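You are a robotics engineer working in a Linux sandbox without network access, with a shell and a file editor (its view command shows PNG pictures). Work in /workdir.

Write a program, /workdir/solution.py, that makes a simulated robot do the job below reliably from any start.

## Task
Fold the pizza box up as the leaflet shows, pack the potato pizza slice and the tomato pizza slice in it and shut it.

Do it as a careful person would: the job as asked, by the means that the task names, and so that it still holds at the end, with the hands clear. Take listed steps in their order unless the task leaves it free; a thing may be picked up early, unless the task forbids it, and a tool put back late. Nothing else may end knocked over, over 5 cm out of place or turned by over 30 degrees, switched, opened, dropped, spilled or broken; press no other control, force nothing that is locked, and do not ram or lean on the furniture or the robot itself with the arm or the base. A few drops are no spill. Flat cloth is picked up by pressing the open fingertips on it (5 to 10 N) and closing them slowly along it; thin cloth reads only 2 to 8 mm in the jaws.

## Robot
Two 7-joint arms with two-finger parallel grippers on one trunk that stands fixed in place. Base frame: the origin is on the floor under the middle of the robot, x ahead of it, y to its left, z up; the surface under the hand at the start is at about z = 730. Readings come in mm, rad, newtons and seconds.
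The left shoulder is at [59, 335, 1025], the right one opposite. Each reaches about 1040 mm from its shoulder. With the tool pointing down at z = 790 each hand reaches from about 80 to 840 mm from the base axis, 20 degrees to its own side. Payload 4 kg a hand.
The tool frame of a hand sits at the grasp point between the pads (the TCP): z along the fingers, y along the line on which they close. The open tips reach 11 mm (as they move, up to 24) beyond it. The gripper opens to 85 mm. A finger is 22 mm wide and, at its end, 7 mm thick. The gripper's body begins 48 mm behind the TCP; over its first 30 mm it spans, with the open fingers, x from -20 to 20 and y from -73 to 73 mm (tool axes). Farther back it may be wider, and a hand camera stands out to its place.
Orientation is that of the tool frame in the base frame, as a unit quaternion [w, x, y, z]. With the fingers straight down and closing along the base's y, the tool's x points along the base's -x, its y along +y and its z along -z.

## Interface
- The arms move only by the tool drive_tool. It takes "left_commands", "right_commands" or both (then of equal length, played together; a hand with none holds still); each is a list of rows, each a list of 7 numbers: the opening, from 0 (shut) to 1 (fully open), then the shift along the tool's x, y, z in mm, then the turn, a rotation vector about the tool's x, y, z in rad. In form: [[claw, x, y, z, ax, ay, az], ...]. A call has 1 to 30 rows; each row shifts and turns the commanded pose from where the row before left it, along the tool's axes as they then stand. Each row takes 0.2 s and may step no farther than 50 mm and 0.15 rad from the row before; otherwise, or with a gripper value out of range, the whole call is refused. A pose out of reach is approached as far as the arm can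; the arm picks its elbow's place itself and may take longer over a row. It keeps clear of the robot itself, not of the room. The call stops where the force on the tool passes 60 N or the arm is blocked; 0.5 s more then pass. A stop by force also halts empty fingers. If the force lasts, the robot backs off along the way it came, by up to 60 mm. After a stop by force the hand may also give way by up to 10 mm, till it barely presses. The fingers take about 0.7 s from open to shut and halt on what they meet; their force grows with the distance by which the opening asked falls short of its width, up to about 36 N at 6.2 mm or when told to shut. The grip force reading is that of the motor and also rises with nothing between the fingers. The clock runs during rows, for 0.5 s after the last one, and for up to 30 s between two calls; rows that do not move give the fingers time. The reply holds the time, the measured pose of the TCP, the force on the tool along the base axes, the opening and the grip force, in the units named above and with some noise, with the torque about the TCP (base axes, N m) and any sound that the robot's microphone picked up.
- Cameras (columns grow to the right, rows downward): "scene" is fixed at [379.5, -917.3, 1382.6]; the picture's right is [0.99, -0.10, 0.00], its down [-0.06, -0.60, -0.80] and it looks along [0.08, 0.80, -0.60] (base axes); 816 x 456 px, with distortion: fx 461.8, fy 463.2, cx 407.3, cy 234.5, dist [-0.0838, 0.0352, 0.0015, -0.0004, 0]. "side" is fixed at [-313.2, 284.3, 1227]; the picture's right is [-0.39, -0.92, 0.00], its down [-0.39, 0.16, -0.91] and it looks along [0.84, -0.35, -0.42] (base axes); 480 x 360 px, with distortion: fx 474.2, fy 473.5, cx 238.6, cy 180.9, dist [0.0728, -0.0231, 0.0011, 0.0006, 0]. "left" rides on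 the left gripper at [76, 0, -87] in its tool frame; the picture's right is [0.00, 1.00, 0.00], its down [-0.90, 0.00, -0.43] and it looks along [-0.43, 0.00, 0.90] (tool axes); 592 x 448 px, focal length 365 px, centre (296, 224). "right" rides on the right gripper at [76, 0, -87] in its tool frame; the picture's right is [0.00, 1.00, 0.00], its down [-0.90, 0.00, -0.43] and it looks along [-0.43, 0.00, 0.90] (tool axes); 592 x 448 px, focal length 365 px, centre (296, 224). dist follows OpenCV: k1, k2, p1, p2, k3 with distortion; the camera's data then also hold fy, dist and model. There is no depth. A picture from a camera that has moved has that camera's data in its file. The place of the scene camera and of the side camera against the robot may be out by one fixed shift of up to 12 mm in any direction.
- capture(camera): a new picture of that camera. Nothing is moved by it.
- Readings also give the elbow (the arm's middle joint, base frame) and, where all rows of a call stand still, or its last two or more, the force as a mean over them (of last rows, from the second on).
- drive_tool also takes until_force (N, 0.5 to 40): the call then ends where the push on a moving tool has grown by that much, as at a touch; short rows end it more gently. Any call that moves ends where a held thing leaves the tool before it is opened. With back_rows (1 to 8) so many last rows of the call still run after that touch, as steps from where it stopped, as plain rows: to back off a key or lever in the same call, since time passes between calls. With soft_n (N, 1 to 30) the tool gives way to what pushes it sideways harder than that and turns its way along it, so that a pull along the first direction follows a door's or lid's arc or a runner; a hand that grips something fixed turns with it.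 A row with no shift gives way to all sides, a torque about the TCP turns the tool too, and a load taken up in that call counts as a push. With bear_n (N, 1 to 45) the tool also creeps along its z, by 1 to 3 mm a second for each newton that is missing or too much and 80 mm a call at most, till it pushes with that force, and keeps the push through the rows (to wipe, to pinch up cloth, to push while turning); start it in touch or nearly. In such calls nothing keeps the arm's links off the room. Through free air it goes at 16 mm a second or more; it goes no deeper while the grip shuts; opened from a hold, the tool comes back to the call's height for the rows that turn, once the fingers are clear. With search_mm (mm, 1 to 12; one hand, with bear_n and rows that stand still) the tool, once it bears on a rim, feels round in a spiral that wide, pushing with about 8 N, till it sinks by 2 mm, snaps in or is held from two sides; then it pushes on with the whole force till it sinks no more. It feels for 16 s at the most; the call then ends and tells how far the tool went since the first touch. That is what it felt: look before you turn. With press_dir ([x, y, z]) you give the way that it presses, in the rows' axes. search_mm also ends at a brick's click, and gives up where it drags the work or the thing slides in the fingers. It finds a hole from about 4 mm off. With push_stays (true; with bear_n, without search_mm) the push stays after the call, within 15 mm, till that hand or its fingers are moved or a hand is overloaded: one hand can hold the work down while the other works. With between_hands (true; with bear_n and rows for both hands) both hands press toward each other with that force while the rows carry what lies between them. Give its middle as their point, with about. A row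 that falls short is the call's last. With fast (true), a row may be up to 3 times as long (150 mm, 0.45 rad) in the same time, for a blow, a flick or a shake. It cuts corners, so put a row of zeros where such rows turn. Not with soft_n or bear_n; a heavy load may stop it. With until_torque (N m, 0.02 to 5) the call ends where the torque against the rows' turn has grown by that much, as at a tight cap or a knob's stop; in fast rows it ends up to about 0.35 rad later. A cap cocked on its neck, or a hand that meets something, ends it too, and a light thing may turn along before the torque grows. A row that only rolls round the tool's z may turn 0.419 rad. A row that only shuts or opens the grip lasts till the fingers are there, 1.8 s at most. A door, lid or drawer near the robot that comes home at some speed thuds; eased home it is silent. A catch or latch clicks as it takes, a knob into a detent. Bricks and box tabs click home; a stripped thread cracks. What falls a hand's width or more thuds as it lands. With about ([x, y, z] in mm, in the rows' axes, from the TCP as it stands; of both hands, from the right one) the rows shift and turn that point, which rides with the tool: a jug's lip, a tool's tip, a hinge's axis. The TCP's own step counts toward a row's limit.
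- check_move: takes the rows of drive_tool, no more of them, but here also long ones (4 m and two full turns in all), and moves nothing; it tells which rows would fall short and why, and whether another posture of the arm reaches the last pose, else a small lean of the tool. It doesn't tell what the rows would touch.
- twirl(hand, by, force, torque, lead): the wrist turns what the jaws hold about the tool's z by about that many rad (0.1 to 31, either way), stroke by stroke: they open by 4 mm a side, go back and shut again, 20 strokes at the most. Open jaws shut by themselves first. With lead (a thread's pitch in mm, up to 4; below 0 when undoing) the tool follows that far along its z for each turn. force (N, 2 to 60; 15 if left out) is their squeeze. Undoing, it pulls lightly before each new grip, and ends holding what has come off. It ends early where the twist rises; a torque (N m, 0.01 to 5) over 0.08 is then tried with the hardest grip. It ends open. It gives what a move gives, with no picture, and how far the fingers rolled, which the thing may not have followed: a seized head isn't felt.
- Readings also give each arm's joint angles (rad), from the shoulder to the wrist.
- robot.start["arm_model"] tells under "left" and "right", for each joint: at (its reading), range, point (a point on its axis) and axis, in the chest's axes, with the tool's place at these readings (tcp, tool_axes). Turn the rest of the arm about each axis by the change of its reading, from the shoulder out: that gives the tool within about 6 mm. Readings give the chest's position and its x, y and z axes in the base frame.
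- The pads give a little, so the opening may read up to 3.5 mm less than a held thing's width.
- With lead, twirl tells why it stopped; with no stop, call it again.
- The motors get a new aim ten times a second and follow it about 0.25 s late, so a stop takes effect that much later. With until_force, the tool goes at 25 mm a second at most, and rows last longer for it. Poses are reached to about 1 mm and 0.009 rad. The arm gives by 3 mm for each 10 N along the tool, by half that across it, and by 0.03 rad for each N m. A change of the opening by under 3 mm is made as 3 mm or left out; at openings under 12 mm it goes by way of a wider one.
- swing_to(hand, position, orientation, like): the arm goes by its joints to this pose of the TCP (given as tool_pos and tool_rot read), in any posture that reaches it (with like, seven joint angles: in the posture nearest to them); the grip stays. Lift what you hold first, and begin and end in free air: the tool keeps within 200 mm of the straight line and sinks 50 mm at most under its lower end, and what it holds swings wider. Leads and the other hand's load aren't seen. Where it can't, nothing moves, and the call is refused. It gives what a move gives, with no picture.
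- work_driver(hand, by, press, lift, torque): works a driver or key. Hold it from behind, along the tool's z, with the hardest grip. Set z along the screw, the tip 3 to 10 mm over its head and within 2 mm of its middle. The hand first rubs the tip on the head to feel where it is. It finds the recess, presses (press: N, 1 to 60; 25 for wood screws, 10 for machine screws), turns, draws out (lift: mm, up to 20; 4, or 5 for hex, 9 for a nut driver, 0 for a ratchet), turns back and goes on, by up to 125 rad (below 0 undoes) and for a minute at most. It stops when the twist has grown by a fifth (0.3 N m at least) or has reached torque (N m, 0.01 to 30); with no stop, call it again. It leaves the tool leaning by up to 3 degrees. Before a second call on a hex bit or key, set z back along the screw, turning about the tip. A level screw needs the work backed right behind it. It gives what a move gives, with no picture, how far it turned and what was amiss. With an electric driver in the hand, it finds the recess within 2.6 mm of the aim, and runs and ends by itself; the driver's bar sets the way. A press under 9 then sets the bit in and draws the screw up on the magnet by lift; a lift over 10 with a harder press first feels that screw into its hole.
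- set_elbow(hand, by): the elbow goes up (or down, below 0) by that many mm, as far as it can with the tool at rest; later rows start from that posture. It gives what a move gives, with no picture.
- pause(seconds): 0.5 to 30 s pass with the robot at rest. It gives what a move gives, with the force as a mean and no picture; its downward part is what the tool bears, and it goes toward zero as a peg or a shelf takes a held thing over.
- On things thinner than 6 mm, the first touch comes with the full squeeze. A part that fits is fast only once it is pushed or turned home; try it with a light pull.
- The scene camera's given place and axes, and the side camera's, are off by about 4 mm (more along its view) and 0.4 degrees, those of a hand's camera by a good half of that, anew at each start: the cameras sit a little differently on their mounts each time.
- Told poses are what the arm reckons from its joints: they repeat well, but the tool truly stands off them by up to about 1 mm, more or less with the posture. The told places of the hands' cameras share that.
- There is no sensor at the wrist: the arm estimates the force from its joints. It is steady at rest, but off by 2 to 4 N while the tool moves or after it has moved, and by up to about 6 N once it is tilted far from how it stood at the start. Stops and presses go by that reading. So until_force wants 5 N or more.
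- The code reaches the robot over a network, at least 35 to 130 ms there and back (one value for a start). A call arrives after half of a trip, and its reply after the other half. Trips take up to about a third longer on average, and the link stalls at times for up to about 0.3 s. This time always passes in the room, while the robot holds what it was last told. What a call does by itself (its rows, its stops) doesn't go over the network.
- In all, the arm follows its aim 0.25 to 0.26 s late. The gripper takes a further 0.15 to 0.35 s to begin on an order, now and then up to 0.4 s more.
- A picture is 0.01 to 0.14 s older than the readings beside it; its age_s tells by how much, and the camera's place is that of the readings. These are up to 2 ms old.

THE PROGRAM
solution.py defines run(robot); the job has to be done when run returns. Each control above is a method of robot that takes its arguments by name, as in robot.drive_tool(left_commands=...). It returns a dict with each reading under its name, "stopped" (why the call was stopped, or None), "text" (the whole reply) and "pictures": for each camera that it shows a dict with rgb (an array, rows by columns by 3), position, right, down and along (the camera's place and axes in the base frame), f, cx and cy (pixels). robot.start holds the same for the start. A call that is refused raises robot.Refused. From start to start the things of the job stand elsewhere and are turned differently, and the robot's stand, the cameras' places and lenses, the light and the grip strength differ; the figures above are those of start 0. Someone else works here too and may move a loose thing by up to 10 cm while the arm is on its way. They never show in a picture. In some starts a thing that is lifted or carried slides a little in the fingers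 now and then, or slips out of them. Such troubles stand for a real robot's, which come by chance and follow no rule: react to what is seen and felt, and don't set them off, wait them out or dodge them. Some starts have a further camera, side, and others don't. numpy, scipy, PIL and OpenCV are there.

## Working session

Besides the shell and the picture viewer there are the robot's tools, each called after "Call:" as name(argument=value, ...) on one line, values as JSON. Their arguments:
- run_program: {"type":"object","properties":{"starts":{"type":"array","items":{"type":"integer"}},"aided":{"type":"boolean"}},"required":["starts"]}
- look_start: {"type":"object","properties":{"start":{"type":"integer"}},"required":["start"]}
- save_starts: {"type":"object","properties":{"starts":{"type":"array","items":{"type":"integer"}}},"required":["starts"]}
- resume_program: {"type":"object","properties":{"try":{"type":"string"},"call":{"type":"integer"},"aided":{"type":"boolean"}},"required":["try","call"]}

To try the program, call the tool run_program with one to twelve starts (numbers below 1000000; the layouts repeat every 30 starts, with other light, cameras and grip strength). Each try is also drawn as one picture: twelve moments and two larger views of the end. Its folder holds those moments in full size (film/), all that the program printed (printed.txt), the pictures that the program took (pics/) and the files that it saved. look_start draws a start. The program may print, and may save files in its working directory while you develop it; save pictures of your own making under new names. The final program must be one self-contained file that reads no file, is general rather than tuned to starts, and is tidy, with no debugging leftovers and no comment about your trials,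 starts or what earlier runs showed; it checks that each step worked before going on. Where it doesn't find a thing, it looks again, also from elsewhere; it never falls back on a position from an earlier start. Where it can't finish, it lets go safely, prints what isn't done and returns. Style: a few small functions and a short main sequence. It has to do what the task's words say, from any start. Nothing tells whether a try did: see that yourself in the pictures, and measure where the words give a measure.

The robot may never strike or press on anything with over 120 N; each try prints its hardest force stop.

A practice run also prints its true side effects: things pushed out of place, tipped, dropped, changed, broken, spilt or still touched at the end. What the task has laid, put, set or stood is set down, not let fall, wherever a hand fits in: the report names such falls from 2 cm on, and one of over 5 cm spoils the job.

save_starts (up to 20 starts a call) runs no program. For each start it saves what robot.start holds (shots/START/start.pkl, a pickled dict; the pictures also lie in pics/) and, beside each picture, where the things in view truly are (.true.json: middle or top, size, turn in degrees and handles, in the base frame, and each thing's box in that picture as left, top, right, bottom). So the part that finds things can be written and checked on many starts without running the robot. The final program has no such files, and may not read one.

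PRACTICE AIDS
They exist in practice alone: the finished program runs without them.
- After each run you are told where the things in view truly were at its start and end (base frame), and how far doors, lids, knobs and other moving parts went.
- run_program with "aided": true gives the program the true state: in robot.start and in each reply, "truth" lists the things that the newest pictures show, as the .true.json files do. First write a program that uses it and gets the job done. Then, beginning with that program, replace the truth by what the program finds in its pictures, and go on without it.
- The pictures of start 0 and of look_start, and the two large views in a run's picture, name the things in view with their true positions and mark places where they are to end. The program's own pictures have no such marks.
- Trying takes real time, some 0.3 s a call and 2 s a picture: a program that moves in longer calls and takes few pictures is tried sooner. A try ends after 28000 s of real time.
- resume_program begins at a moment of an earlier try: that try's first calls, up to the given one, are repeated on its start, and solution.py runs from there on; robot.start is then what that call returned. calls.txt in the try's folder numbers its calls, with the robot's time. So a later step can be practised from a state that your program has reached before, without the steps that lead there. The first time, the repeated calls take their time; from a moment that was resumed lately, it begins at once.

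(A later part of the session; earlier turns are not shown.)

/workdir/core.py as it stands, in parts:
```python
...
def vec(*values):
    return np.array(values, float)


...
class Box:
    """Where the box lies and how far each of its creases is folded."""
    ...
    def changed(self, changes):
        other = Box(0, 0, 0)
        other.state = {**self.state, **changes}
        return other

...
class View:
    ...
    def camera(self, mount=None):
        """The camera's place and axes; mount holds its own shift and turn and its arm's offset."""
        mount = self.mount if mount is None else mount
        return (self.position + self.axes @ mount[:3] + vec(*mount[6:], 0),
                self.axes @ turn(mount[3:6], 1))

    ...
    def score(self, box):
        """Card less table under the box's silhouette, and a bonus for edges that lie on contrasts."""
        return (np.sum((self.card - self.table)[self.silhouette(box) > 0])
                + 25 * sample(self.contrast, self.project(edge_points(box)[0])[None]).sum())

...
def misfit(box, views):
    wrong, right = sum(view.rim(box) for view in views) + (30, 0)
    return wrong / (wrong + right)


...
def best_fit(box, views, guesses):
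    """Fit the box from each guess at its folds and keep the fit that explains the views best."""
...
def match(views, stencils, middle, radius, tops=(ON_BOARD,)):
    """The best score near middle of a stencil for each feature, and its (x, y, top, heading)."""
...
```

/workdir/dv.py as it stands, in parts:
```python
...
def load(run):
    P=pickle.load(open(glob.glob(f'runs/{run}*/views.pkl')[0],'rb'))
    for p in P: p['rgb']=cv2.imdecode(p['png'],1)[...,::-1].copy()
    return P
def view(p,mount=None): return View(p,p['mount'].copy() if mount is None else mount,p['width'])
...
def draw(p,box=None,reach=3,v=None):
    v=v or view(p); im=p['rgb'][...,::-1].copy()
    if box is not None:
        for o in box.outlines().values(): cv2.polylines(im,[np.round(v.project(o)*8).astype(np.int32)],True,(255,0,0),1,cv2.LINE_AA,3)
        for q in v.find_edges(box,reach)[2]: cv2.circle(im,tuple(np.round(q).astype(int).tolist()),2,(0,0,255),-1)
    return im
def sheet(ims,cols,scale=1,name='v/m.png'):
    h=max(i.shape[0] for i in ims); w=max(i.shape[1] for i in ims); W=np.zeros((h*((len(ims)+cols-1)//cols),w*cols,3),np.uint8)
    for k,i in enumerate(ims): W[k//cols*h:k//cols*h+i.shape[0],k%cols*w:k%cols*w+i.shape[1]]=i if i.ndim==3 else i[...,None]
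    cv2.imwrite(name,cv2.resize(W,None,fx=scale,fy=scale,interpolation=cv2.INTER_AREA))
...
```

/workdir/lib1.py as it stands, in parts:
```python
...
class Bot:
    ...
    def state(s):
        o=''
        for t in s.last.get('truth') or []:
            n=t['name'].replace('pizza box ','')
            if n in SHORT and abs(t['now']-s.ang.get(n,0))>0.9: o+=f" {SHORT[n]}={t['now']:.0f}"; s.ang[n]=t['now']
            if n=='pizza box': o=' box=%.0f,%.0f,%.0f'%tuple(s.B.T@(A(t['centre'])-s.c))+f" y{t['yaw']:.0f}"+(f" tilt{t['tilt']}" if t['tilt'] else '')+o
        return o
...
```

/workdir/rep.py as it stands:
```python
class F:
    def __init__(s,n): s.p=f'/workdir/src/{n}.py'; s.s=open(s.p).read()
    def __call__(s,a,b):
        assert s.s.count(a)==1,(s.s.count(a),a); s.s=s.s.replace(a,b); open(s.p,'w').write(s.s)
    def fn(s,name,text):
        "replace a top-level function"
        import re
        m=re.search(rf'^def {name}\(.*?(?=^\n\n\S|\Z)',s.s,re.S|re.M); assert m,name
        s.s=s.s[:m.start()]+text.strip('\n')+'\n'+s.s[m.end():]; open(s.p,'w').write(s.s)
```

View /workdir/runs/076_start108/film.png

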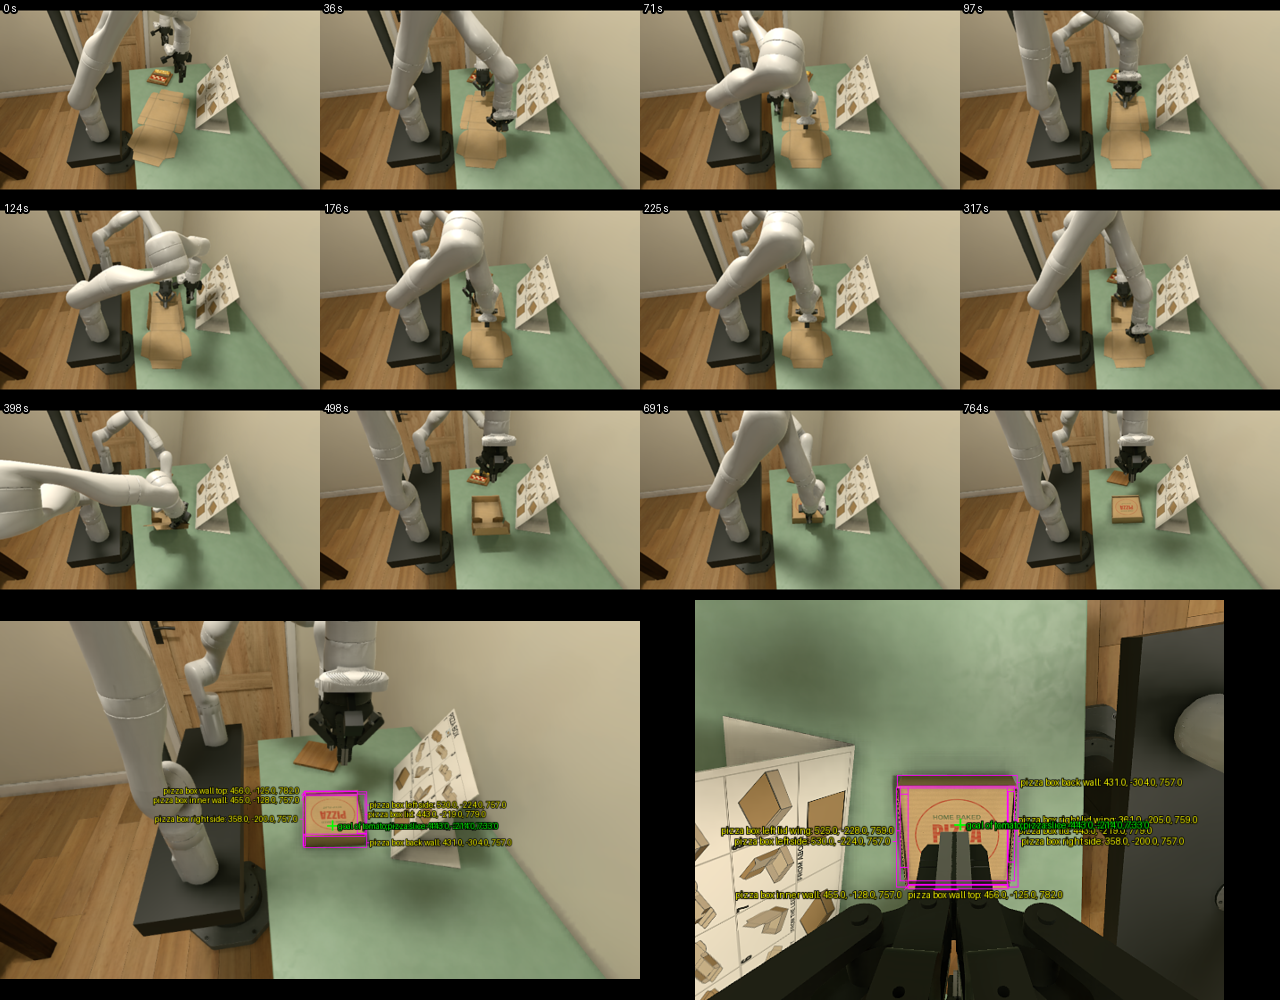

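```bash
cd /workdir && cat > t25.py <<'P'
from dv import *
import re
for run in sys.argv[1:]:
    P=load(run); log=open(glob.glob(f'runs/{run}*/log.txt')[0]).read()
    st=pickle.load(open(glob.glob(f'runs/{run}*/state.pkl')[0],'rb')); last=list(st.values())[-1]
    for m in re.finditer(r'== find pic (\d+) call \d+ (\S+) (\w+) at (\S+)',log):
        i=int(m.group(1))-1; k=int(m.group(3)=='tom'); pl=vec(*map(float,m.group(4).split(',')))
        s=last['slices'][k]['st']; sten={detail:s[0],partial(sauce,least=1.75):s[1]}
        v=view(P[i])
        print(run,i,m.group(3),pl,'camz %.0f'%(v.camera()[0][2]-730),' '.join('%d:%.2f'%(t,match([v],sten,pl[:2],100,(t,))[0]) for t in (10,16,22,25,28,34,40,46)))
P
python3 t25.py 076_start108 076_start102 076_start110 076_start105
```

```text
076_start108 42 pot [496. 186.  34. 153.] camz 284 10:0.25 16:0.35 22:0.48 25:0.57 28:0.61 34:0.75 40:0.76 46:0.66
076_start108 43 pot [494. 186.  34. 153.] camz 155 10:0.26 16:0.25 22:0.25 25:0.30 28:0.42 34:0.57 40:0.53 46:0.26
076_start108 51 pot [ 412. -209.   34.  264.] camz 284 10:0.37 16:0.50 22:0.64 25:0.65 28:0.73 34:0.67 40:0.49 46:0.35
076_start108 52 pot [ 410. -213.   22.  264.] camz 155 10:0.28 16:0.37 22:0.54 25:0.64 28:0.67 34:0.45 40:0.26 46:0.27
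076_start108 60 pot [ 412. -207.   34.  261.] camz 285 10:0.41 16:0.53 22:0.65 25:0.68 28:0.74 34:0.70 40:0.51 46:0.30
076_start108 61 pot [ 410. -213.   22.  261.] camz 154 10:0.25 16:0.35 22:0.55 25:0.61 28:0.61 34:0.48 40:0.25 46:0.25
076_start108 69 pot [ 412. -203.   34.  264.] camz 285 10:0.37 16:0.49 22:0.60 25:0.70 28:0.67 34:0.62 40:0.46 46:0.28
076_start108 70 pot [ 412. -209.   22.  264.] camz 155 10:0.26 16:0.35 22:0.49 25:0.61 28:0.67 34:0.50 40:0.26 46:0.27
076_start108 78 pot [ 412. -209.   22.  264.] camz 284 10:0.41 16:0.53 22:0.65 25:0.73 28:0.70 34:0.64 40:0.46 46:0.27
076_start108 79 tom [450. 112.  34. 327.] camz 284 10:0.67 16:0.78 22:0.89 25:0.95 28:1.00 34:1.07 40:0.97 46:0.85
076_start108 80 tom [450. 112.  34. 327.] camz 154 10:0.49 16:0.56 22:0.66 25:0.75 28:0.83 34:0.94 40:0.83 46:0.56
076_start108 88 tom [ 478. -221.   22.   81.] camz 285 10:0.81 16:0.90 22:0.94 25:0.98 28:0.92 34:0.85 40:0.75 46:0.65
076_start102 36 pot [448.  92.  34. 189.] camz 277 10:0.30 16:0.40 22:0.57 25:0.66 28:0.75 34:0.83 40:0.75 46:0.58
076_start102 37 pot [448.  92.  34. 189.] camz 148 10:0.24 16:0.24 22:0.31 25:0.40 28:0.53 34:0.64 40:0.45 46:0.25
076_start102 45 pot [ 397. -223.   22.  267.] camz 279 10:0.56 16:0.69 22:0.75 25:0.79 28:0.76 34:0.63 40:0.41 46:0.28
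076_start102 46 tom [434. 180.  34.   3.] camz 278 10:0.67 16:0.74 22:0.82 25:0.90 28:0.93 34:0.96 40:0.91 46:0.77
076_start102 47 tom [434. 180.  34.   3.] camz 148 10:0.51 16:0.56 22:0.67 25:0.74 28:0.85 34:1.01 40:0.88 46:0.58
076_start102 55 tom [ 470. -228.   22.   84.] camz 278 10:0.81 16:0.86 22:0.92 25:0.94 28:0.93 34:0.84 40:0.74 46:0.61
076_start110 46 pot [656. 296.  34. 129.] camz 274 10:0.26 16:0.34 22:0.48 25:0.52 28:0.61 34:0.65 40:0.60 46:0.51
076_start110 47 pot [656. 298.  34. 129.] camz 147 10:0.25 16:0.21 22:0.27 25:0.37 28:0.48 34:0.59 40:0.48 46:0.27
076_start110 55 pot [ 405. -176.   22.  270.] camz 276 10:0.48 16:0.59 22:0.70 25:0.79 28:0.78 34:0.71 40:0.56 46:0.43
076_start110 56 tom [584. 248.  34. 120.] camz 275 10:0.71 16:0.83 22:0.94 25:0.98 28:1.03 34:1.05 40:0.93 46:0.78
076_start110 57 tom [584. 248.  34. 120.] camz 145 10:0.50 16:0.56 22:0.70 25:0.80 28:0.90 34:0.99 40:0.78 46:0.58
076_start110 66 tom [ 471. -179.   22.  270.] camz 276 10:0.82 16:0.92 22:0.99 25:1.03 28:0.98 34:0.91 40:0.77 46:0.68
076_start105 42 pot [380. 196.  34. 147.] camz 277 10:0.34 16:0.47 22:0.61 25:0.69 28:0.81 34:0.90 40:0.79 46:0.60
076_start105 43 pot [380. 196.  34. 147.] camz 146 10:0.22 16:0.20 22:0.30 25:0.41 28:0.55 34:0.71 40:0.44 46:0.20
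076_start105 51 pot [ 370. -270.   22.  267.] camz 276 10:0.52 16:0.64 22:0.75 25:0.79 28:0.75 34:0.60 40:0.42 46:0.31
076_start105 52 tom [324. 126.  34. 138.] camz 276 10:0.72 16:0.81 22:0.95 25:0.96 28:1.06 34:1.04 40:0.92 46:0.80
076_start105 53 tom [324. 126.  34. 138.] camz 145 10:0.50 16:0.54 22:0.69 25:0.78 28:0.91 34:0.98 40:0.77 46:0.61
076_start105 61 tom [ 442. -279.   22.  264.] camz 276 10:0.84 16:0.92 22:0.97 25:1.00 28:0.97 34:0.88 40:0.77 46:0.70
```

```bash
cd /workdir && cat > t26.py <<'P'
from dv import *
P=load('076_start108'); st=pickle.load(open('runs/076_start108/state.pkl','rb')); last=list(st.values())[-1]
b=Box(0,0,0).changed(last['box'])
print([(i,p['by'],p['hand']) for i,p in enumerate(P) if i>86])
sheet([draw(P[i],b) for i in (99,100)]+[draw(P[i]) for i in (51,52)],2)
P
python3 t26.py
```

```text
[(87, 'inspect', 'right'), (88, 'from_near', 'left'), (89, 'inspect', 'left'), (90, 'inspect', 'right'), (91, 'sweeps', 'left'), (92, 'sweeps', 'right'), (93, 'sweeps', 'left'), (94, 'sweeps', 'right'), (95, 'sweeps', 'left'), (96, 'sweeps', 'right'), (97, 'sweeps', 'left'), (98, 'sweeps', 'right'), (99, 'inspect', 'left'), (100, 'inspect', 'right')]
```

View /workdir/v/m.png

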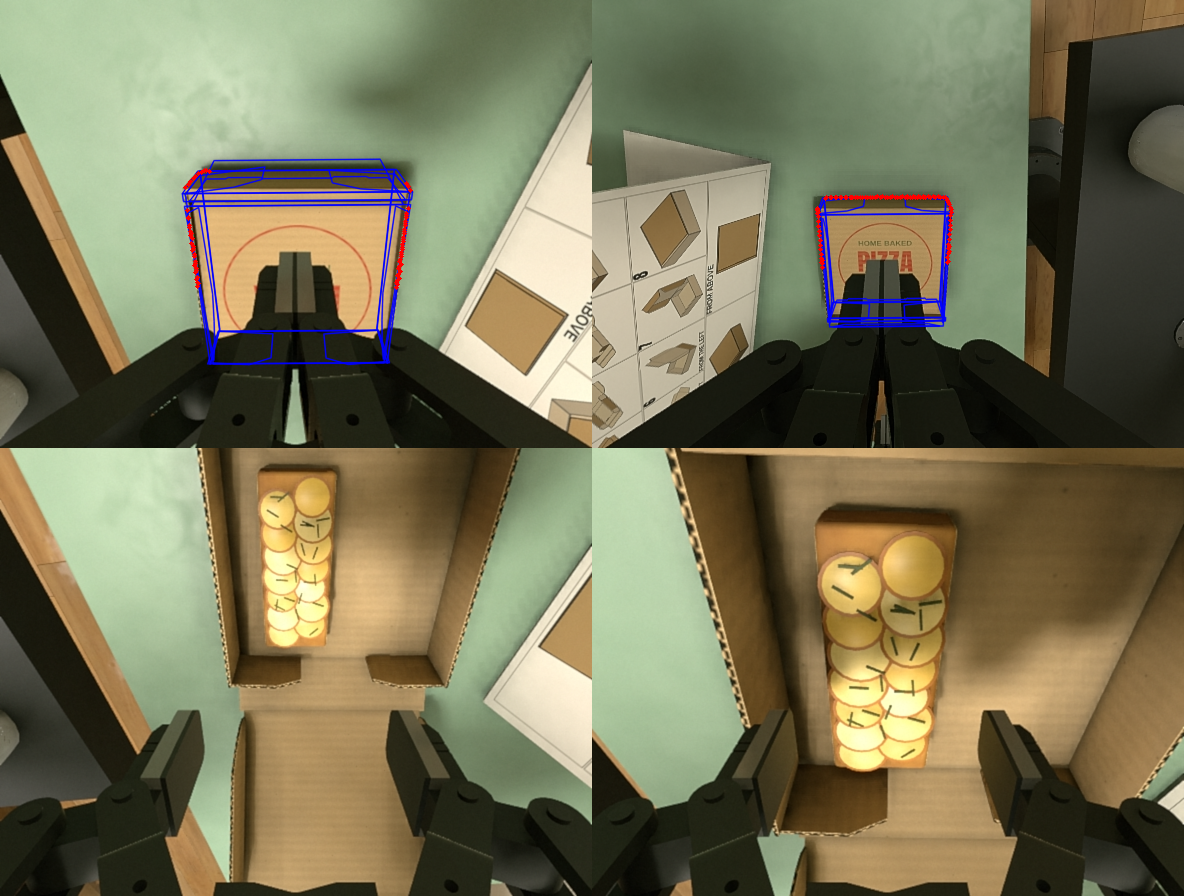

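```bash
cd /workdir && cat > t27.py <<'P'
from dv import *
closed = {"back": 90, "lid": 91, "flap": 92, ("wing", 1): 89, ("wing", -1): 89}
G=[closed, {"back": 86, "lid": 78, "flap": -6},{"back":88,"lid":75},{"back":88,"lid":75,"flap":95},{"back":88,"lid":94,"flap":85,("wing", 1): 89, ("wing", -1): 89}]
for d in sorted(glob.glob('runs/076_start*')+glob.glob('runs/069_start*')):
    run=d[5:]; P=pickle.load(open(d+'/views.pkl','rb'))[-2:]
    for p in P: p['rgb']=cv2.imdecode(p['png'],1)[...,::-1].copy()
    if P[0]['by']!='inspect': continue
    box=Box(0,0,0).changed(P[0]['box']); V=[view(p) for p in P]; o=[]; s0=None
    for g in G:
        b=best_fit(box,V,[g]); s=sum(v.score(b) for v in V); s0=s0 or s
        o.append('%d/%d/%d s%+d m%.3f'%(b['back'],b['lid'],b['flap'],s-s0,misfit(b,V)))
    print(run[4:],' | '.join(o),flush=True)
P
python3 t27.py
```

```text
start66 94/91/92 s+0 m0.005 | 93/81/-6 s-2892 m0.131 | 90/84/68 s+299 m0.005 | 95/79/95 s-55 m0.005 | 93/94/85 s+68 m0.005
start69 94/91/92 s+0 m0.005 | 93/81/-6 s-3088 m0.135 | 93/80/60 s-918 m0.073 | 94/79/95 s+48 m0.005 | 93/94/85 s-109 m0.005
start77 94/91/92 s+0 m0.005 | 92/81/-6 s-2701 m0.133 | 94/79/58 s-1110 m0.109 | 94/79/95 s+648 m0.005 | 92/94/85 s+234 m0.005
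start78 93/91/92 s+0 m0.005 | 93/81/-6 s-1891 m0.132 | 94/80/58 s-368 m0.084 | 94/80/95 s+502 m0.005 | 92/94/85 s+267 m0.005
start81 92/91/92 s+0 m0.005 | 92/82/-6 s-2714 m0.135 | 89/85/67 s+816 m0.005 | 94/80/95 s+620 m0.005 | 90/94/85 s+1148 m0.005
start83 93/91/92 s+0 m0.005 | 92/82/-6 s-2061 m0.129 | 90/84/67 s+607 m0.005 | 94/80/95 s+726 m0.005 | 91/94/85 s-290 m0.005
start84 93/91/92 s+0 m0.005 | 93/81/-6 s-3099 m0.133 | 89/84/68 s+850 m0.005 | 95/79/95 s+617 m0.005 | 92/94/85 s+331 m0.005
start85 92/91/92 s+0 m0.005 | 92/82/-6 s-2696 m0.134 | 94/80/59 s-512 m0.089 | 94/80/95 s+802 m0.005 | 91/94/85 s-445 m0.005
start86 93/91/92 s+0 m0.005 | 93/82/-6 s-2780 m0.133 | 90/84/68 s+677 m0.005 | 94/80/95 s+359 m0.005 | 92/94/85 s+286 m0.005
start87 93/91/92 s+0 m0.005 | 93/81/-6 s-2048 m0.133 | 94/80/62 s+131 m0.057 | 94/79/95 s+656 m0.005 | 92/94/85 s+225 m0.005
start88 94/91/92 s+0 m0.005 | 93/81/-6 s-2757 m0.134 | 94/79/58 s-1158 m0.109 | 94/79/95 s+518 m0.005 | 93/94/85 s+322 m0.005
start89 93/91/92 s+0 m0.005 | 92/82/-6 s-1595 m0.125 | 94/80/58 s-31 m0.040 | 94/80/95 s+712 m0.005 | 92/94/85 s-51 m0.005
start100 93/91/92 s+0 m0.005 | 92/82/-6 s-1429 m0.127 | 94/80/53 s-496 m0.108 | 94/80/95 s+777 m0.005 | 92/94/85 s+191 m0.005
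start101 90/90/92 s+0 m0.005 | 91/83/-6 s-3288 m0.126 | 88/85/65 s-708 m0.005 | 92/82/95 s-864 m0.005 | 89/93/85 s-225 m0.005
start102 93/91/92 s+0 m0.005 | 93/82/-6 s-1748 m0.130 | 94/80/59 s-80 m0.044 | 94/80/95 s+677 m0.005 | 92/94/85 s+256 m0.005
start103 92/91/92 s+0 m0.005 | 92/82/-6 s-1761 m0.130 | 94/80/58 s-288 m0.076 | 94/80/95 s+729 m0.005 | 91/94/85 s-19 m0.005
start104 92/91/92 s+0 m0.005 | 92/82/-6 s-1588 m0.130 | 93/81/58 s-64 m0.024 | 93/80/95 s+735 m0.005 | 91/94/85 s-86 m0.005
start105 93/91/92 s+0 m0.005 | 93/81/-6 s-2284 m0.132 | 94/79/59 s-489 m0.077 | 94/79/95 s+591 m0.005 | 93/94/85 s+312 m0.005
start106 93/91/92 s+0 m0.005 | 92/81/-6 s-2900 m0.133 | 94/79/58 s-1183 m0.109 | 94/79/95 s+579 m0.005 | 92/94/85 s+292 m0.005
start107 94/91/92 s+0 m0.005 | 93/81/-6 s-3607 m0.135 | 94/79/58 s-1741 m0.111 | 94/79/95 s-28 m0.005 | 93/94/85 s+145 m0.005
start108 92/91/92 s+0 m0.005 | 92/82/-6 s-1412 m0.131 | 94/79/58 s+521 m0.066 | 69/103/95 s+1453 m0.005 | 91/93/85 s-70 m0.005
start109 93/91/92 s+0 m0.005 | 93/81/-6 s-2577 m0.130 | 95/80/56 s-1225 m0.109 | 94/80/95 s+674 m0.005 | 92/94/85 s-114 m0.005
start110 94/91/92 s+0 m0.005 | 93/81/-6 s-3629 m0.132 | 95/79/58 s-1933 m0.108 | 95/79/95 s-97 m0.005 | 93/94/85 s+251 m0.005
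start111 94/91/92 s+0 m0.005 | 93/81/-6 s-3152 m0.134 | 94/79/58 s-1165 m0.112 | 94/79/95 s+727 m0.005 | 93/94/85 s+384 m0.005
```

```bash
cd /workdir && python3 - <<'P'
from rep import F
f=F('e_slices')
f("np.all(corners < (78, 88, 32))","np.all(corners < (78, 88, 40))")
P
./build final && cp solution.py final_v1.py && grep -nE "open\(|pickle|print\(|truth|import " solution.py; awk 'length>105' solution.py | wc -l; grep -n "#" solution.py | grep -v -- "-----"
```

```text
1313 core.py
6:import re
7:from contextlib import suppress
8:from functools import partial
9:from itertools import chain
11:import cv2
12:import numpy as np
13:from scipy.spatial.transform import Rotation
368:def footprint(box, margin=0.0):
384:        inside, near = (footprint(trial, margin)[:2 * half + 1, :2 * half + 1].astype(np.float32)
1301:        free = table_map(views)[0] | footprint(box, 10)
1313:        print(f"Stopped: {trouble}. Not done: {', '.join(todo)}.")
2
17:END = {L: -1, R: 1}  # the end of the box, as a sign of its y, at which each hand works
397:GIVE = 0.5  # mm that an arm yields for each newton
600:# For each stage: the wrists' outermost places, and the room (x, y, radius) that the hands need.
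620:    passable[:np.argmax(free.sum(axis=1) > 120) + 2] = 1  # the box may overhang the near edge
990:ON_TABLE, ON_BOARD = 22.0, 34.0  # heights of a slice's topping
993:SURE = 0.42  # the least score that counts as a match of a slice's pattern
1097:ROOMY = 68.0  # an opening that clears a slice
1098:LOOSE = 57.0  # an opening just wider than a slice
1099:SNUG = 47.5  # an opening that holds a slice and leaves no dent
1100:BITE = 15.0  # how far the fingertips reach down a slice's sides
```

Call:
run_program(starts=[112,113,114,115,116,117,118,119,120,121,122,123], aided=false)

```text
start 112: the program ran to its end; ended at 619 s after 289 calls; force stops 0; side effects: none; picture: runs/077_start112/film.png
truly, at the start (base frame, mm): pizza box middle [500.0, -177.0, 731.0], turned 171.0 degrees; potato pizza slice middle [652.0, 134.0, 754.0], turned -168.0 degrees; pizza box inside top [500.0, -179.0, 733.0], turned 171.0 degrees; tomato pizza slice middle [563.0, 118.0, 754.0], turned -173.0 degrees; small serving board middle [607.0, 126.0, 736.0], turned -170.0 degrees; pizza box inner wall middle [527.0, -6.0, 731.0], turned to 0.0 degrees (shut 90.0, open 0.0); pizza box wall top middle [523.0, -33.0, 731.0], turned to -0.0 degrees (shut 90.0, open 0.0); pizza box front wall middle [518.0, -62.0, 731.0], turned to -0.0 degrees (shut 90.0, open 0.0); pizza box back wall middle [482.0, -292.0, 731.0], turned to -0.0 degrees (shut 90.0, open 0.0); pizza box right front ear middle [408.0, -44.0, 731.0], turned to -0.0 degrees (shut 90.0, open 0.0); pizza box left front ear middle [628.0, -78.0, 731.0], turned to -0.0 degrees (shut 90.0, open 0.0); pizza box right back ear middle [372.0, -274.0, 731.0], turned to 0.0 degrees (shut 90.0, open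 0.0); pizza box left back ear middle [592.0, -309.0, 731.0], turned to 0.0 degrees (shut 90.0, open 0.0); pizza box right side middle [390.0, -160.0, 731.0], turned to 0.0 degrees (shut 90.0, open 0.0); pizza box left side middle [610.0, -194.0, 731.0], turned to 0.0 degrees (shut 90.0, open 0.0); pizza box lid middle [465.0, -402.0, 731.0], turned to 0.0 degrees (shut 90.0, open 0.0)
truly, at the end (base frame, mm): pizza box middle [444.0, -178.0, 731.0], turned 177.0 degrees; potato pizza slice middle [409.0, -180.0, 745.0], turned 177.0 degrees; pizza box inside top [444.0, -179.0, 733.0], turned 177.0 degrees; tomato pizza slice middle [479.0, -183.0, 745.0], turned 178.0 degrees; pizza box wall top middle [448.0, -89.0, 782.0], turned to 82.4 degrees (shut 90.0, open 0.0); pizza box inner wall middle [448.0, -93.0, 758.0], turned to 96.9 degrees (shut 90.0, open 0.0); pizza box front wall middle [448.0, -86.0, 757.0], turned to 89.5 degrees (shut 90.0, open 0.0); pizza box lid flap middle [447.0, -97.0, 754.0], turned to 85.0 degrees (shut 90.0, open 0.0); pizza box left front ear middle [505.0, -92.0, 757.0], turned to 89.6 degrees (shut 90.0, open 0.0); pizza box right front ear middle [390.0, -87.0, 757.0], turned to 89.6 degrees (shut 90.0, open 0.0); pizza box lid middle [443.0, -185.0, 778.0], turned to 94.5 degrees (shut 90.0, open 0.0); pizza box left lid wing middle [526.0, -186.0, 759.0], turned to 87.9 degrees (shut 90.0, open 0.0); pizza box right lid wing middle [361.0, -178.0, 759.0], turned to 87.9 degrees (shut 90.0, open 0.0); pizza box left side middle [530.0, -182.0, 757.0], turned to 89.6 degrees (shut 90.0, open 0.0); pizza box right side middle [357.0, -174.0, 757.0], turned to 89.6 degrees (shut 90.0, open 0.0); pizza box back wall middle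 [440.0, -270.0, 757.0], turned to 87.7 degrees (shut 90.0, open 0.0)
truly, parts that move: pizza box inner wall turns from 90 (shut) to 0 (open) degrees: 0 at the start, 0 to 152.4 on the way, 96.9 at the end; pizza box wall top turns from 90 (shut) to 0 (open) degrees: -0 at the start, -0.7 to 85.5 on the way, 82.4 at the end; pizza box front wall turns from 90 (shut) to 0 (open) degrees: -0 at the start, -0.3 to 91.3 on the way, 89.5 at the end; pizza box back wall turns from 90 (shut) to 0 (open) degrees: -0 at the start, -1.7 to 90.5 on the way, 87.7 at the end; pizza box right front ear turns from 90 (shut) to 0 (open) degrees: -0 at the start, -16.1 to 163.2 on the way, 89.6 at the end; pizza box left front ear turns from 90 (shut) to 0 (open) degrees: -0 at the start, -18.1 to 159.7 on the way, 89.6 at the end; pizza box right back ear turns from 90 (shut) to 0 (open) degrees: 0 at the start, -16.1 to 162.8 on the way, 89.4 at the end; pizza box left back ear turns from 90 (shut) to 0 (open) degrees: 0 at the start, -18.1 to 161.7 on the way, 89.4 at the end

start 113: the program ran to its end; ended at 638 s after 279 calls; force stops 0; side effects: none; picture: runs/077_start113/film.png
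truly, at the start (base frame, mm): pizza box middle [390.0, -239.0, 731.0], turned 168.0 degrees; potato pizza slice middle [486.0, 115.0, 754.0], turned -135.0 degrees; pizza box inside top [389.0, -241.0, 733.0], turned 168.0 degrees; tomato pizza slice middle [420.0, 54.0, 754.0], turned -140.0 degrees; small serving board middle [453.0, 84.0, 736.0], turned -137.0 degrees; pizza box inner wall middle [426.0, -70.0, 731.0], turned to 0.0 degrees (shut 90.0, open 0.0); pizza box left lid wing middle [440.0, -487.0, 731.0], turned to 0.0 degrees (shut 90.0, open 0.0); pizza box wall top middle [420.0, -97.0, 731.0], turned to -0.0 degrees (shut 90.0, open 0.0); pizza box left back ear middle [474.0, -376.0, 731.0], turned to 0.0 degrees (shut 90.0, open 0.0); pizza box front wall middle [414.0, -125.0, 731.0], turned to -0.0 degrees (shut 90.0, open 0.0); pizza box left front ear middle [524.0, -148.0, 731.0], turned to -0.0 degrees (shut 90.0, open 0.0); pizza box right front ear middle [306.0, -100.0, 731.0], turned to -0.0 degrees (shut 90.0, open 0.0); pizza box lid middle [341.0, -462.0, 731.0], turned to 0.0 degrees (shut 90.0, open 0.0); pizza box back wall middle [365.0, -353.0, 731.0], turned to -0.0 degrees (shut 90.0, open 0.0); pizza box lid flap middle [319.0, -566.0, 731.0], turned to 0.0 degrees (shut 90.0, open 0.0); pizza box left side middle [499.0, -263.0, 731.0], turned to 0.0 degrees (shut 90.0, open 0.0)
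truly, at the end (base frame, mm): pizza box middle [410.0, -274.0, 731.0], turned 174.0 degrees; potato pizza slice middle [375.0, -274.0, 745.0], turned -6.0 degrees; pizza box inside top [410.0, -275.0, 733.0], turned 174.0 degrees; tomato pizza slice middle [444.0, -279.0, 745.0], turned -6.0 degrees; pizza box wall top middle [419.0, -186.0, 782.0], turned to 87.5 degrees (shut 90.0, open 0.0); pizza box front wall middle [420.0, -182.0, 757.0], turned to 89.4 degrees (shut 90.0, open 0.0); pizza box inner wall middle [419.0, -189.0, 757.0], turned to 91.8 degrees (shut 90.0, open 0.0); pizza box lid flap middle [418.0, -194.0, 755.0], turned to 85.3 degrees (shut 90.0, open 0.0); pizza box left front ear middle [476.0, -192.0, 757.0], turned to 89.6 degrees (shut 90.0, open 0.0); pizza box right front ear middle [362.0, -180.0, 757.0], turned to 89.6 degrees (shut 90.0, open 0.0); pizza box lid middle [409.0, -281.0, 779.0], turned to 94.3 degrees (shut 90.0, open 0.0); pizza box left lid wing middle [492.0, -287.0, 759.0], turned to 87.9 degrees (shut 90.0, open 0.0); pizza box right lid wing middle [327.0, -269.0, 759.0], turned to 87.9 degrees (shut 90.0, open 0.0); pizza box left side middle [496.0, -283.0, 757.0], turned to 89.6 degrees (shut 90.0, open 0.0); pizza box right side middle [324.0, -265.0, 757.0], turned to 89.6 degrees (shut 90.0, open 0.0); pizza box back wall middle [400.0, -366.0, 757.0], turned to 87.6 degrees (shut 90.0, open 0.0)
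truly, parts that move: pizza box inner wall turns from 90 (shut) to 0 (open) degrees: 0 at the start, 0 to 150.1 on the way, 91.8 at the end; pizza box left lid wing turns from 90 (shut) to 0 (open) degrees: 0 at the start, -0.1 to 146.3 on the way, 87.9 at the end; pizza box wall top turns from 90 (shut) to 0 (open) degrees: -0 at the start, -0 to 90.4 on the way, 87.5 at the end; pizza box left back ear turns from 90 (shut) to 0 (open) degrees: 0 at the start, -16.3 to 163.7 on the way, 89.6 at the end; pizza box front wall turns from 90 (shut) to 0 (open) degrees: -0 at the start, -0.3 to 90.6 on the way, 89.4 at the end; pizza box left front ear turns from 90 (shut) to 0 (open) degrees: -0 at the start, -16.3 to 160.3 on the way, 89.6 at the end; pizza box right front ear turns from 90 (shut) to 0 (open) degrees: -0 at the start, -16.8 to 163.7 on the way, 89.6 at the end; pizza box lid turns from 90 (shut) to 0 (open) degrees: 0 at the start, -0.2 to 94.3 on the way, 94.3 at the end

start 114: the program ran to its end; ended at 606 s after 289 calls; force stops 0; side effects: none; picture: runs/077_start114/film.png
truly, at the start (base frame, mm): pizza box middle [539.0, -120.0, 731.0], turned -178.0 degrees; potato pizza slice middle [428.0, 241.0, 754.0], turned -3.0 degrees; pizza box inside top [539.0, -122.0, 733.0], turned -178.0 degrees; tomato pizza slice middle [518.0, 233.0, 754.0], turned -8.0 degrees; pizza box back wall middle [543.0, -237.0, 731.0], turned to -0.0 degrees (shut 90.0, open 0.0); pizza box right back ear middle [431.0, -239.0, 731.0], turned to 0.0 degrees (shut 90.0, open 0.0); small serving board middle [473.0, 237.0, 736.0], turned -5.0 degrees; pizza box right side middle [427.0, -123.0, 731.0], turned to 0.0 degrees (shut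 90.0, open 0.0); pizza box lid middle [546.0, -348.0, 731.0], turned to 0.0 degrees (shut 90.0, open 0.0); pizza box left back ear middle [654.0, -233.0, 731.0], turned to 0.0 degrees (shut 90.0, open 0.0); pizza box right lid wing middle [445.0, -354.0, 731.0], turned to 0.0 degrees (shut 90.0, open 0.0); pizza box left side middle [651.0, -116.0, 731.0], turned to 0.0 degrees (shut 90.0, open 0.0); pizza box left lid wing middle [648.0, -348.0, 731.0], turned to 0.0 degrees (shut 90.0, open 0.0); pizza box front wall middle [535.0, -3.0, 731.0], turned to -0.0 degrees (shut 90.0, open 0.0); pizza box inner wall middle [534.0, 53.0, 731.0], turned to 0.0 degrees (shut 90.0, open 0.0); pizza box right front ear middle [424.0, -6.0, 731.0], turned to -0.0 degrees (shut 90.0, open 0.0)
truly, at the end (base frame, mm): pizza box middle [443.0, -172.0, 731.0], turned 178.0 degrees; potato pizza slice middle [409.0, -172.0, 745.0], turned -2.0 degrees; pizza box inside top [443.0, -174.0, 733.0], turned 178.0 degrees; tomato pizza slice middle [479.0, -175.0, 745.0], turned -2.0 degrees; pizza box wall top middle [446.0, -83.0, 782.0], turned to 82.4 degrees (shut 90.0, open 0.0); pizza box inner wall middle [446.0, -87.0, 758.0], turned to 97.0 degrees (shut 90.0, open 0.0); pizza box front wall middle [446.0, -80.0, 757.0], turned to 89.5 degrees (shut 90.0, open 0.0); pizza box lid flap middle [446.0, -91.0, 756.0], turned to 85.8 degrees (shut 90.0, open 0.0); pizza box left front ear middle [503.0, -86.0, 757.0], turned to 89.6 degrees (shut 90.0, open 0.0); pizza box right front ear middle [389.0, -81.0, 757.0], turned to 89.6 degrees (shut 90.0, open 0.0); pizza box lid middle [442.0, -179.0, 779.0], turned to 93.7 degrees (shut 90.0, open 0.0); pizza box left lid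 wing middle [525.0, -179.0, 759.0], turned to 87.9 degrees (shut 90.0, open 0.0); pizza box right lid wing middle [360.0, -173.0, 759.0], turned to 87.9 degrees (shut 90.0, open 0.0); pizza box left side middle [529.0, -175.0, 757.0], turned to 89.5 degrees (shut 90.0, open 0.0); pizza box right side middle [356.0, -168.0, 757.0], turned to 89.5 degrees (shut 90.0, open 0.0); pizza box back wall middle [439.0, -264.0, 757.0], turned to 88.0 degrees (shut 90.0, open 0.0)
truly, parts that move: pizza box back wall turns from 90 (shut) to 0 (open) degrees: -0 at the start, -1 to 90.5 on the way, 88 at the end; pizza box right back ear turns from 90 (shut) to 0 (open) degrees: 0 at the start, -13.5 to 164.4 on the way, 90.1 at the end; pizza box right side turns from 90 (shut) to 0 (open) degrees: 0 at the start, 0 to 141.4 on the way, 89.5 at the end; pizza box lid turns from 90 (shut) to 0 (open) degrees: 0 at the start, -0.2 to 93.7 on the way, 93.7 at the end; pizza box left back ear turns from 90 (shut) to 0 (open) degrees: 0 at the start, -15.3 to 161.6 on the way, 90 at the end; pizza box right lid wing turns from 90 (shut) to 0 (open) degrees: 0 at the start, 0 to 145.8 on the way, 87.9 at the end; pizza box left side turns from 90 (shut) to 0 (open) degrees: 0 at the start, 0 to 142.2 on the way, 89.5 at the end; pizza box left lid wing turns from 90 (shut) to 0 (open) degrees: 0 at the start, 0 to 147.5 on the way, 87.9 at the end

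start 115: the program ran to its end; ended at 604 s after 271 calls; force stops 0; side effects: none; picture: runs/077_start115/film.png
truly, at the start (base frame, mm): pizza box middle [414.0, -196.0, 731.0], turned 170.0 degrees; potato pizza slice middle [382.0, 163.0, 754.0], turned 102.0 degrees; pizza box inside top [414.0, -197.0, 733.0], turned 170.0 degrees; tomato pizza slice middle [367.0, 251.0, 754.0], turned 97.0 degrees; pizza box left side middle [525.0, -215.0, 731.0], turned to 0.0 degrees (shut 90.0, open 0.0); pizza box leaflet middle [701.0, -183.0, 863.0], turned -91.0 degrees; pizza box left back ear middle [505.0, -329.0, 731.0], turned to 0.0 degrees (shut 90.0, open 0.0); pizza box back wall middle [395.0, -311.0, 731.0], turned to -0.0 degrees (shut 90.0, open 0.0); small serving board middle [375.0, 207.0, 736.0], turned 100.0 degrees; pizza box left front ear middle [544.0, -99.0, 731.0], turned to -0.0 degrees (shut 90.0, open 0.0); pizza box front wall middle [434.0, -81.0, 731.0], turned to -0.0 degrees (shut 90.0, open 0.0); pizza box right side middle [304.0, -177.0, 731.0], turned to 0.0 degrees (shut 90.0, open 0.0); pizza box wall top middle [439.0, -53.0, 731.0], turned to -0.0 degrees (shut 90.0, open 0.0); pizza box left lid wing middle [475.0, -441.0, 731.0], turned to 0.0 degrees (shut 90.0, open 0.0); pizza box right back ear middle [285.0, -292.0, 731.0], turned to 0.0 degrees (shut 90.0, open 0.0); pizza box lid middle [376.0, -421.0, 731.0], turned to 0.0 degrees (shut 90.0, open 0.0)
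truly, at the end (base frame, mm): pizza box middle [437.0, -211.0, 731.0], turned 175.0 degrees; potato pizza slice middle [404.0, -210.0, 745.0], turned 175.0 degrees; pizza box inside top [437.0, -213.0, 733.0], turned 175.0 degrees; tomato pizza slice middle [474.0, -218.0, 745.0], turned 175.0 degrees; pizza box wall top middle [445.0, -123.0, 782.0], turned to 87.7 degrees (shut 90.0, open 0.0); pizza box front wall middle [445.0, -119.0, 757.0], turned to 89.5 degrees (shut 90.0, open 0.0); pizza box inner wall middle [445.0, -126.0, 757.0], turned to 91.9 degrees (shut 90.0, open 0.0); pizza box lid flap middle [444.0, -131.0, 755.0], turned to 84.9 degrees (shut 90.0, open 0.0); pizza box left front ear middle [502.0, -128.0, 757.0], turned to 89.6 degrees (shut 90.0, open 0.0); pizza box right front ear middle [388.0, -118.0, 757.0], turned to 89.6 degrees (shut 90.0, open 0.0); pizza box lid middle [436.0, -218.0, 779.0], turned to 94.3 degrees (shut 90.0, open 0.0); pizza box left lid wing middle [519.0, -223.0, 759.0], turned to 87.9 degrees (shut 90.0, open 0.0); pizza box right lid wing middle [354.0, -208.0, 759.0], turned to 87.9 degrees (shut 90.0, open 0.0); pizza box left side middle [523.0, -219.0, 757.0], turned to 89.6 degrees (shut 90.0, open 0.0); pizza box right side middle [351.0, -203.0, 757.0], turned to 89.6 degrees (shut 90.0, open 0.0); pizza box back wall middle [428.0, -303.0, 757.0], turned to 87.6 degrees (shut 90.0, open 0.0)
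truly, parts that move: pizza box left side turns from 90 (shut) to 0 (open) degrees: 0 at the start, 0 to 142.4 on the way, 89.6 at the end; pizza box left back ear turns from 90 (shut) to 0 (open) degrees: 0 at the start, -16.1 to 164.1 on the way, 89.6 at the end; pizza box back wall turns from 90 (shut) to 0 (open) degrees: -0 at the start, -1.7 to 90.5 on the way, 87.6 at the end; pizza box left front ear turns from 90 (shut) to 0 (open) degrees: -0 at the start, -16.2 to 160.8 on the way, 89.6 at the end; pizza box front wall turns from 90 (shut) to 0 (open) degrees: -0 at the start, -0.3 to 90.6 on the way, 89.5 at the end; pizza box right side turns from 90 (shut) to 0 (open) degrees: 0 at the start, 0 to 142.5 on the way, 89.6 at the end; pizza box wall top turns from 90 (shut) to 0 (open) degrees: -0 at the start, -0.5 to 90.7 on the way, 87.7 at the end; pizza box left lid wing turns from 90 (shut) to 0 (open) degrees: 0 at the start, -0.2 to 146.6 on the way, 87.9 at the end

start 116: the program ran to its end; ended at 606 s after 285 calls; force stops 0; side effects: none; picture: runs/077_start116/film.png
truly, at the start (base frame, mm): pizza box middle [391.0, -158.0, 731.0], turned -180.0 degrees; potato pizza slice middle [302.0, 172.0, 754.0], turned -23.0 degrees; pizza box inside top [391.0, -159.0, 733.0], turned -180.0 degrees; tomato pizza slice middle [384.0, 134.0, 754.0], turned -28.0 degrees; pizza box left back ear middle [503.0, -273.0, 731.0], turned to 0.0 degrees (shut 90.0, open 0.0); pizza box back wall middle [392.0, -274.0, 731.0], turned to -0.0 degrees (shut 90.0, open 0.0); small serving board middle [343.0, 153.0, 736.0], turned -25.0 degrees; pizza box left lid wing middle [494.0, -388.0, 731.0], turned to 0.0 degrees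 (shut 90.0, open 0.0); pizza box lid middle [392.0, -386.0, 731.0], turned to 0.0 degrees (shut 90.0, open 0.0); pizza box left side middle [502.0, -157.0, 731.0], turned to 0.0 degrees (shut 90.0, open 0.0); pizza box inner wall middle [389.0, 15.0, 731.0], turned to 0.0 degrees (shut 90.0, open 0.0); pizza box left front ear middle [501.0, -39.0, 731.0], turned to -0.0 degrees (shut 90.0, open 0.0); pizza box leaflet middle [689.0, -130.0, 863.0], turned -101.0 degrees; pizza box wall top middle [389.0, -13.0, 731.0], turned to -0.0 degrees (shut 90.0, open 0.0); pizza box right back ear middle [280.0, -275.0, 731.0], turned to 0.0 degrees (shut 90.0, open 0.0); pizza box right lid wing middle [291.0, -390.0, 731.0], turned to 0.0 degrees (shut 90.0, open 0.0)
truly, at the end (base frame, mm): pizza box middle [373.0, -305.0, 731.0], turned 175.0 degrees; potato pizza slice middle [340.0, -305.0, 745.0], turned -5.0 degrees; pizza box inside top [373.0, -307.0, 733.0], turned 175.0 degrees; tomato pizza slice middle [408.0, -311.0, 745.0], turned -5.0 degrees; pizza box wall top middle [381.0, -217.0, 782.0], turned to 88.3 degrees (shut 90.0, open 0.0); pizza box front wall middle [381.0, -214.0, 757.0], turned to 89.4 degrees (shut 90.0, open 0.0); pizza box inner wall middle [380.0, -221.0, 757.0], turned to 90.9 degrees (shut 90.0, open 0.0); pizza box lid flap middle [380.0, -226.0, 754.0], turned to 85.1 degrees (shut 90.0, open 0.0); pizza box left front ear middle [438.0, -222.0, 757.0], turned to 89.6 degrees (shut 90.0, open 0.0); pizza box right front ear middle [323.0, -212.0, 757.0], turned to 89.6 degrees (shut 90.0, open 0.0); pizza box lid middle [372.0, -313.0, 778.0], turned to 94.6 degrees (shut 90.0, open 0.0); pizza box left lid wing middle [455.0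, -317.0, 759.0], turned to 87.9 degrees (shut 90.0, open 0.0); pizza box left side middle [459.0, -313.0, 757.0], turned to 89.6 degrees (shut 90.0, open 0.0); pizza box right lid wing middle [290.0, -303.0, 759.0], turned to 87.9 degrees (shut 90.0, open 0.0); pizza box right side middle [287.0, -298.0, 757.0], turned to 89.6 degrees (shut 90.0, open 0.0); pizza box back wall middle [365.0, -398.0, 757.0], turned to 87.6 degrees (shut 90.0, open 0.0)
truly, parts that move: pizza box left back ear turns from 90 (shut) to 0 (open) degrees: 0 at the start, -18.2 to 163.4 on the way, 89.6 at the end; pizza box back wall turns from 90 (shut) to 0 (open) degrees: -0 at the start, -1.2 to 90.5 on the way, 87.6 at the end; pizza box left lid wing turns from 90 (shut) to 0 (open) degrees: 0 at the start, -0.2 to 146.5 on the way, 87.9 at the end; pizza box lid turns from 90 (shut) to 0 (open) degrees: 0 at the start, -0.3 to 94.6 on the way, 94.6 at the end; pizza box left side turns from 90 (shut) to 0 (open) degrees: 0 at the start, 0 to 143.3 on the way, 89.6 at the end; pizza box inner wall turns from 90 (shut) to 0 (open) degrees: 0 at the start, 0 to 150 on the way, 90.9 at the end; pizza box left front ear turns from 90 (shut) to 0 (open) degrees: -0 at the start, -18.2 to 160.5 on the way, 89.6 at the end; pizza box wall top turns from 90 (shut) to 0 (open) degrees: -0 at the start, -0.9 to 91.5 on the way, 88.3 at the end

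start 117: the program ran to its end; ended at 670 s after 300 calls; force stops 0; side effects: none; picture: runs/077_start117/film.png
truly, at the start (base frame, mm): pizza box middle [451.0, -241.0, 731.0], turned 160.0 degrees; potato pizza slice middle [384.0, 127.0, 754.0], turned -29.0 degrees; pizza box inside top [451.0, -243.0, 733.0], turned 160.0 degrees; tomato pizza slice middle [461.0, 81.0, 754.0], turned -34.0 degrees; small serving board middle [422.0, 104.0, 736.0], turned -31.0 degrees; pizza box inner wall middle [510.0, -78.0, 731.0], turned to 0.0 degrees (shut 90.0, open 0.0); pizza box wall top middle [501.0, -105.0, 731.0], turned to -0.0 degrees (shut 90.0, open 0.0); pizza box right front ear middle [387.0, -93.0, 731.0], turned to -0.0 degrees (shut 90.0, open 0.0); pizza box front wall middle [491.0, -131.0, 731.0], turned to -0.0 degrees (shut 90.0, open 0.0); pizza box left back ear middle [516.0, -389.0, 731.0], turned to 0.0 degrees (shut 90.0, open 0.0); pizza box back wall middle [411.0, -351.0, 731.0], turned to -0.0 degrees (shut 90.0, open 0.0); pizza box left side middle [556.0, -279.0, 731.0], turned to 0.0 degrees (shut 90.0, open 0.0); pizza box left lid wing middle [467.0, -494.0, 731.0], turned to 0.0 degrees (shut 90.0, open 0.0); pizza box lid middle [373.0, -456.0, 731.0], turned to 0.0 degrees (shut 90.0, open 0.0); pizza box left front ear middle [596.0, -169.0, 731.0], turned to -0.0 degrees (shut 90.0, open 0.0); pizza box right side middle [346.0, -203.0, 731.0], turned to 0.0 degrees (shut 90.0, open 0.0)
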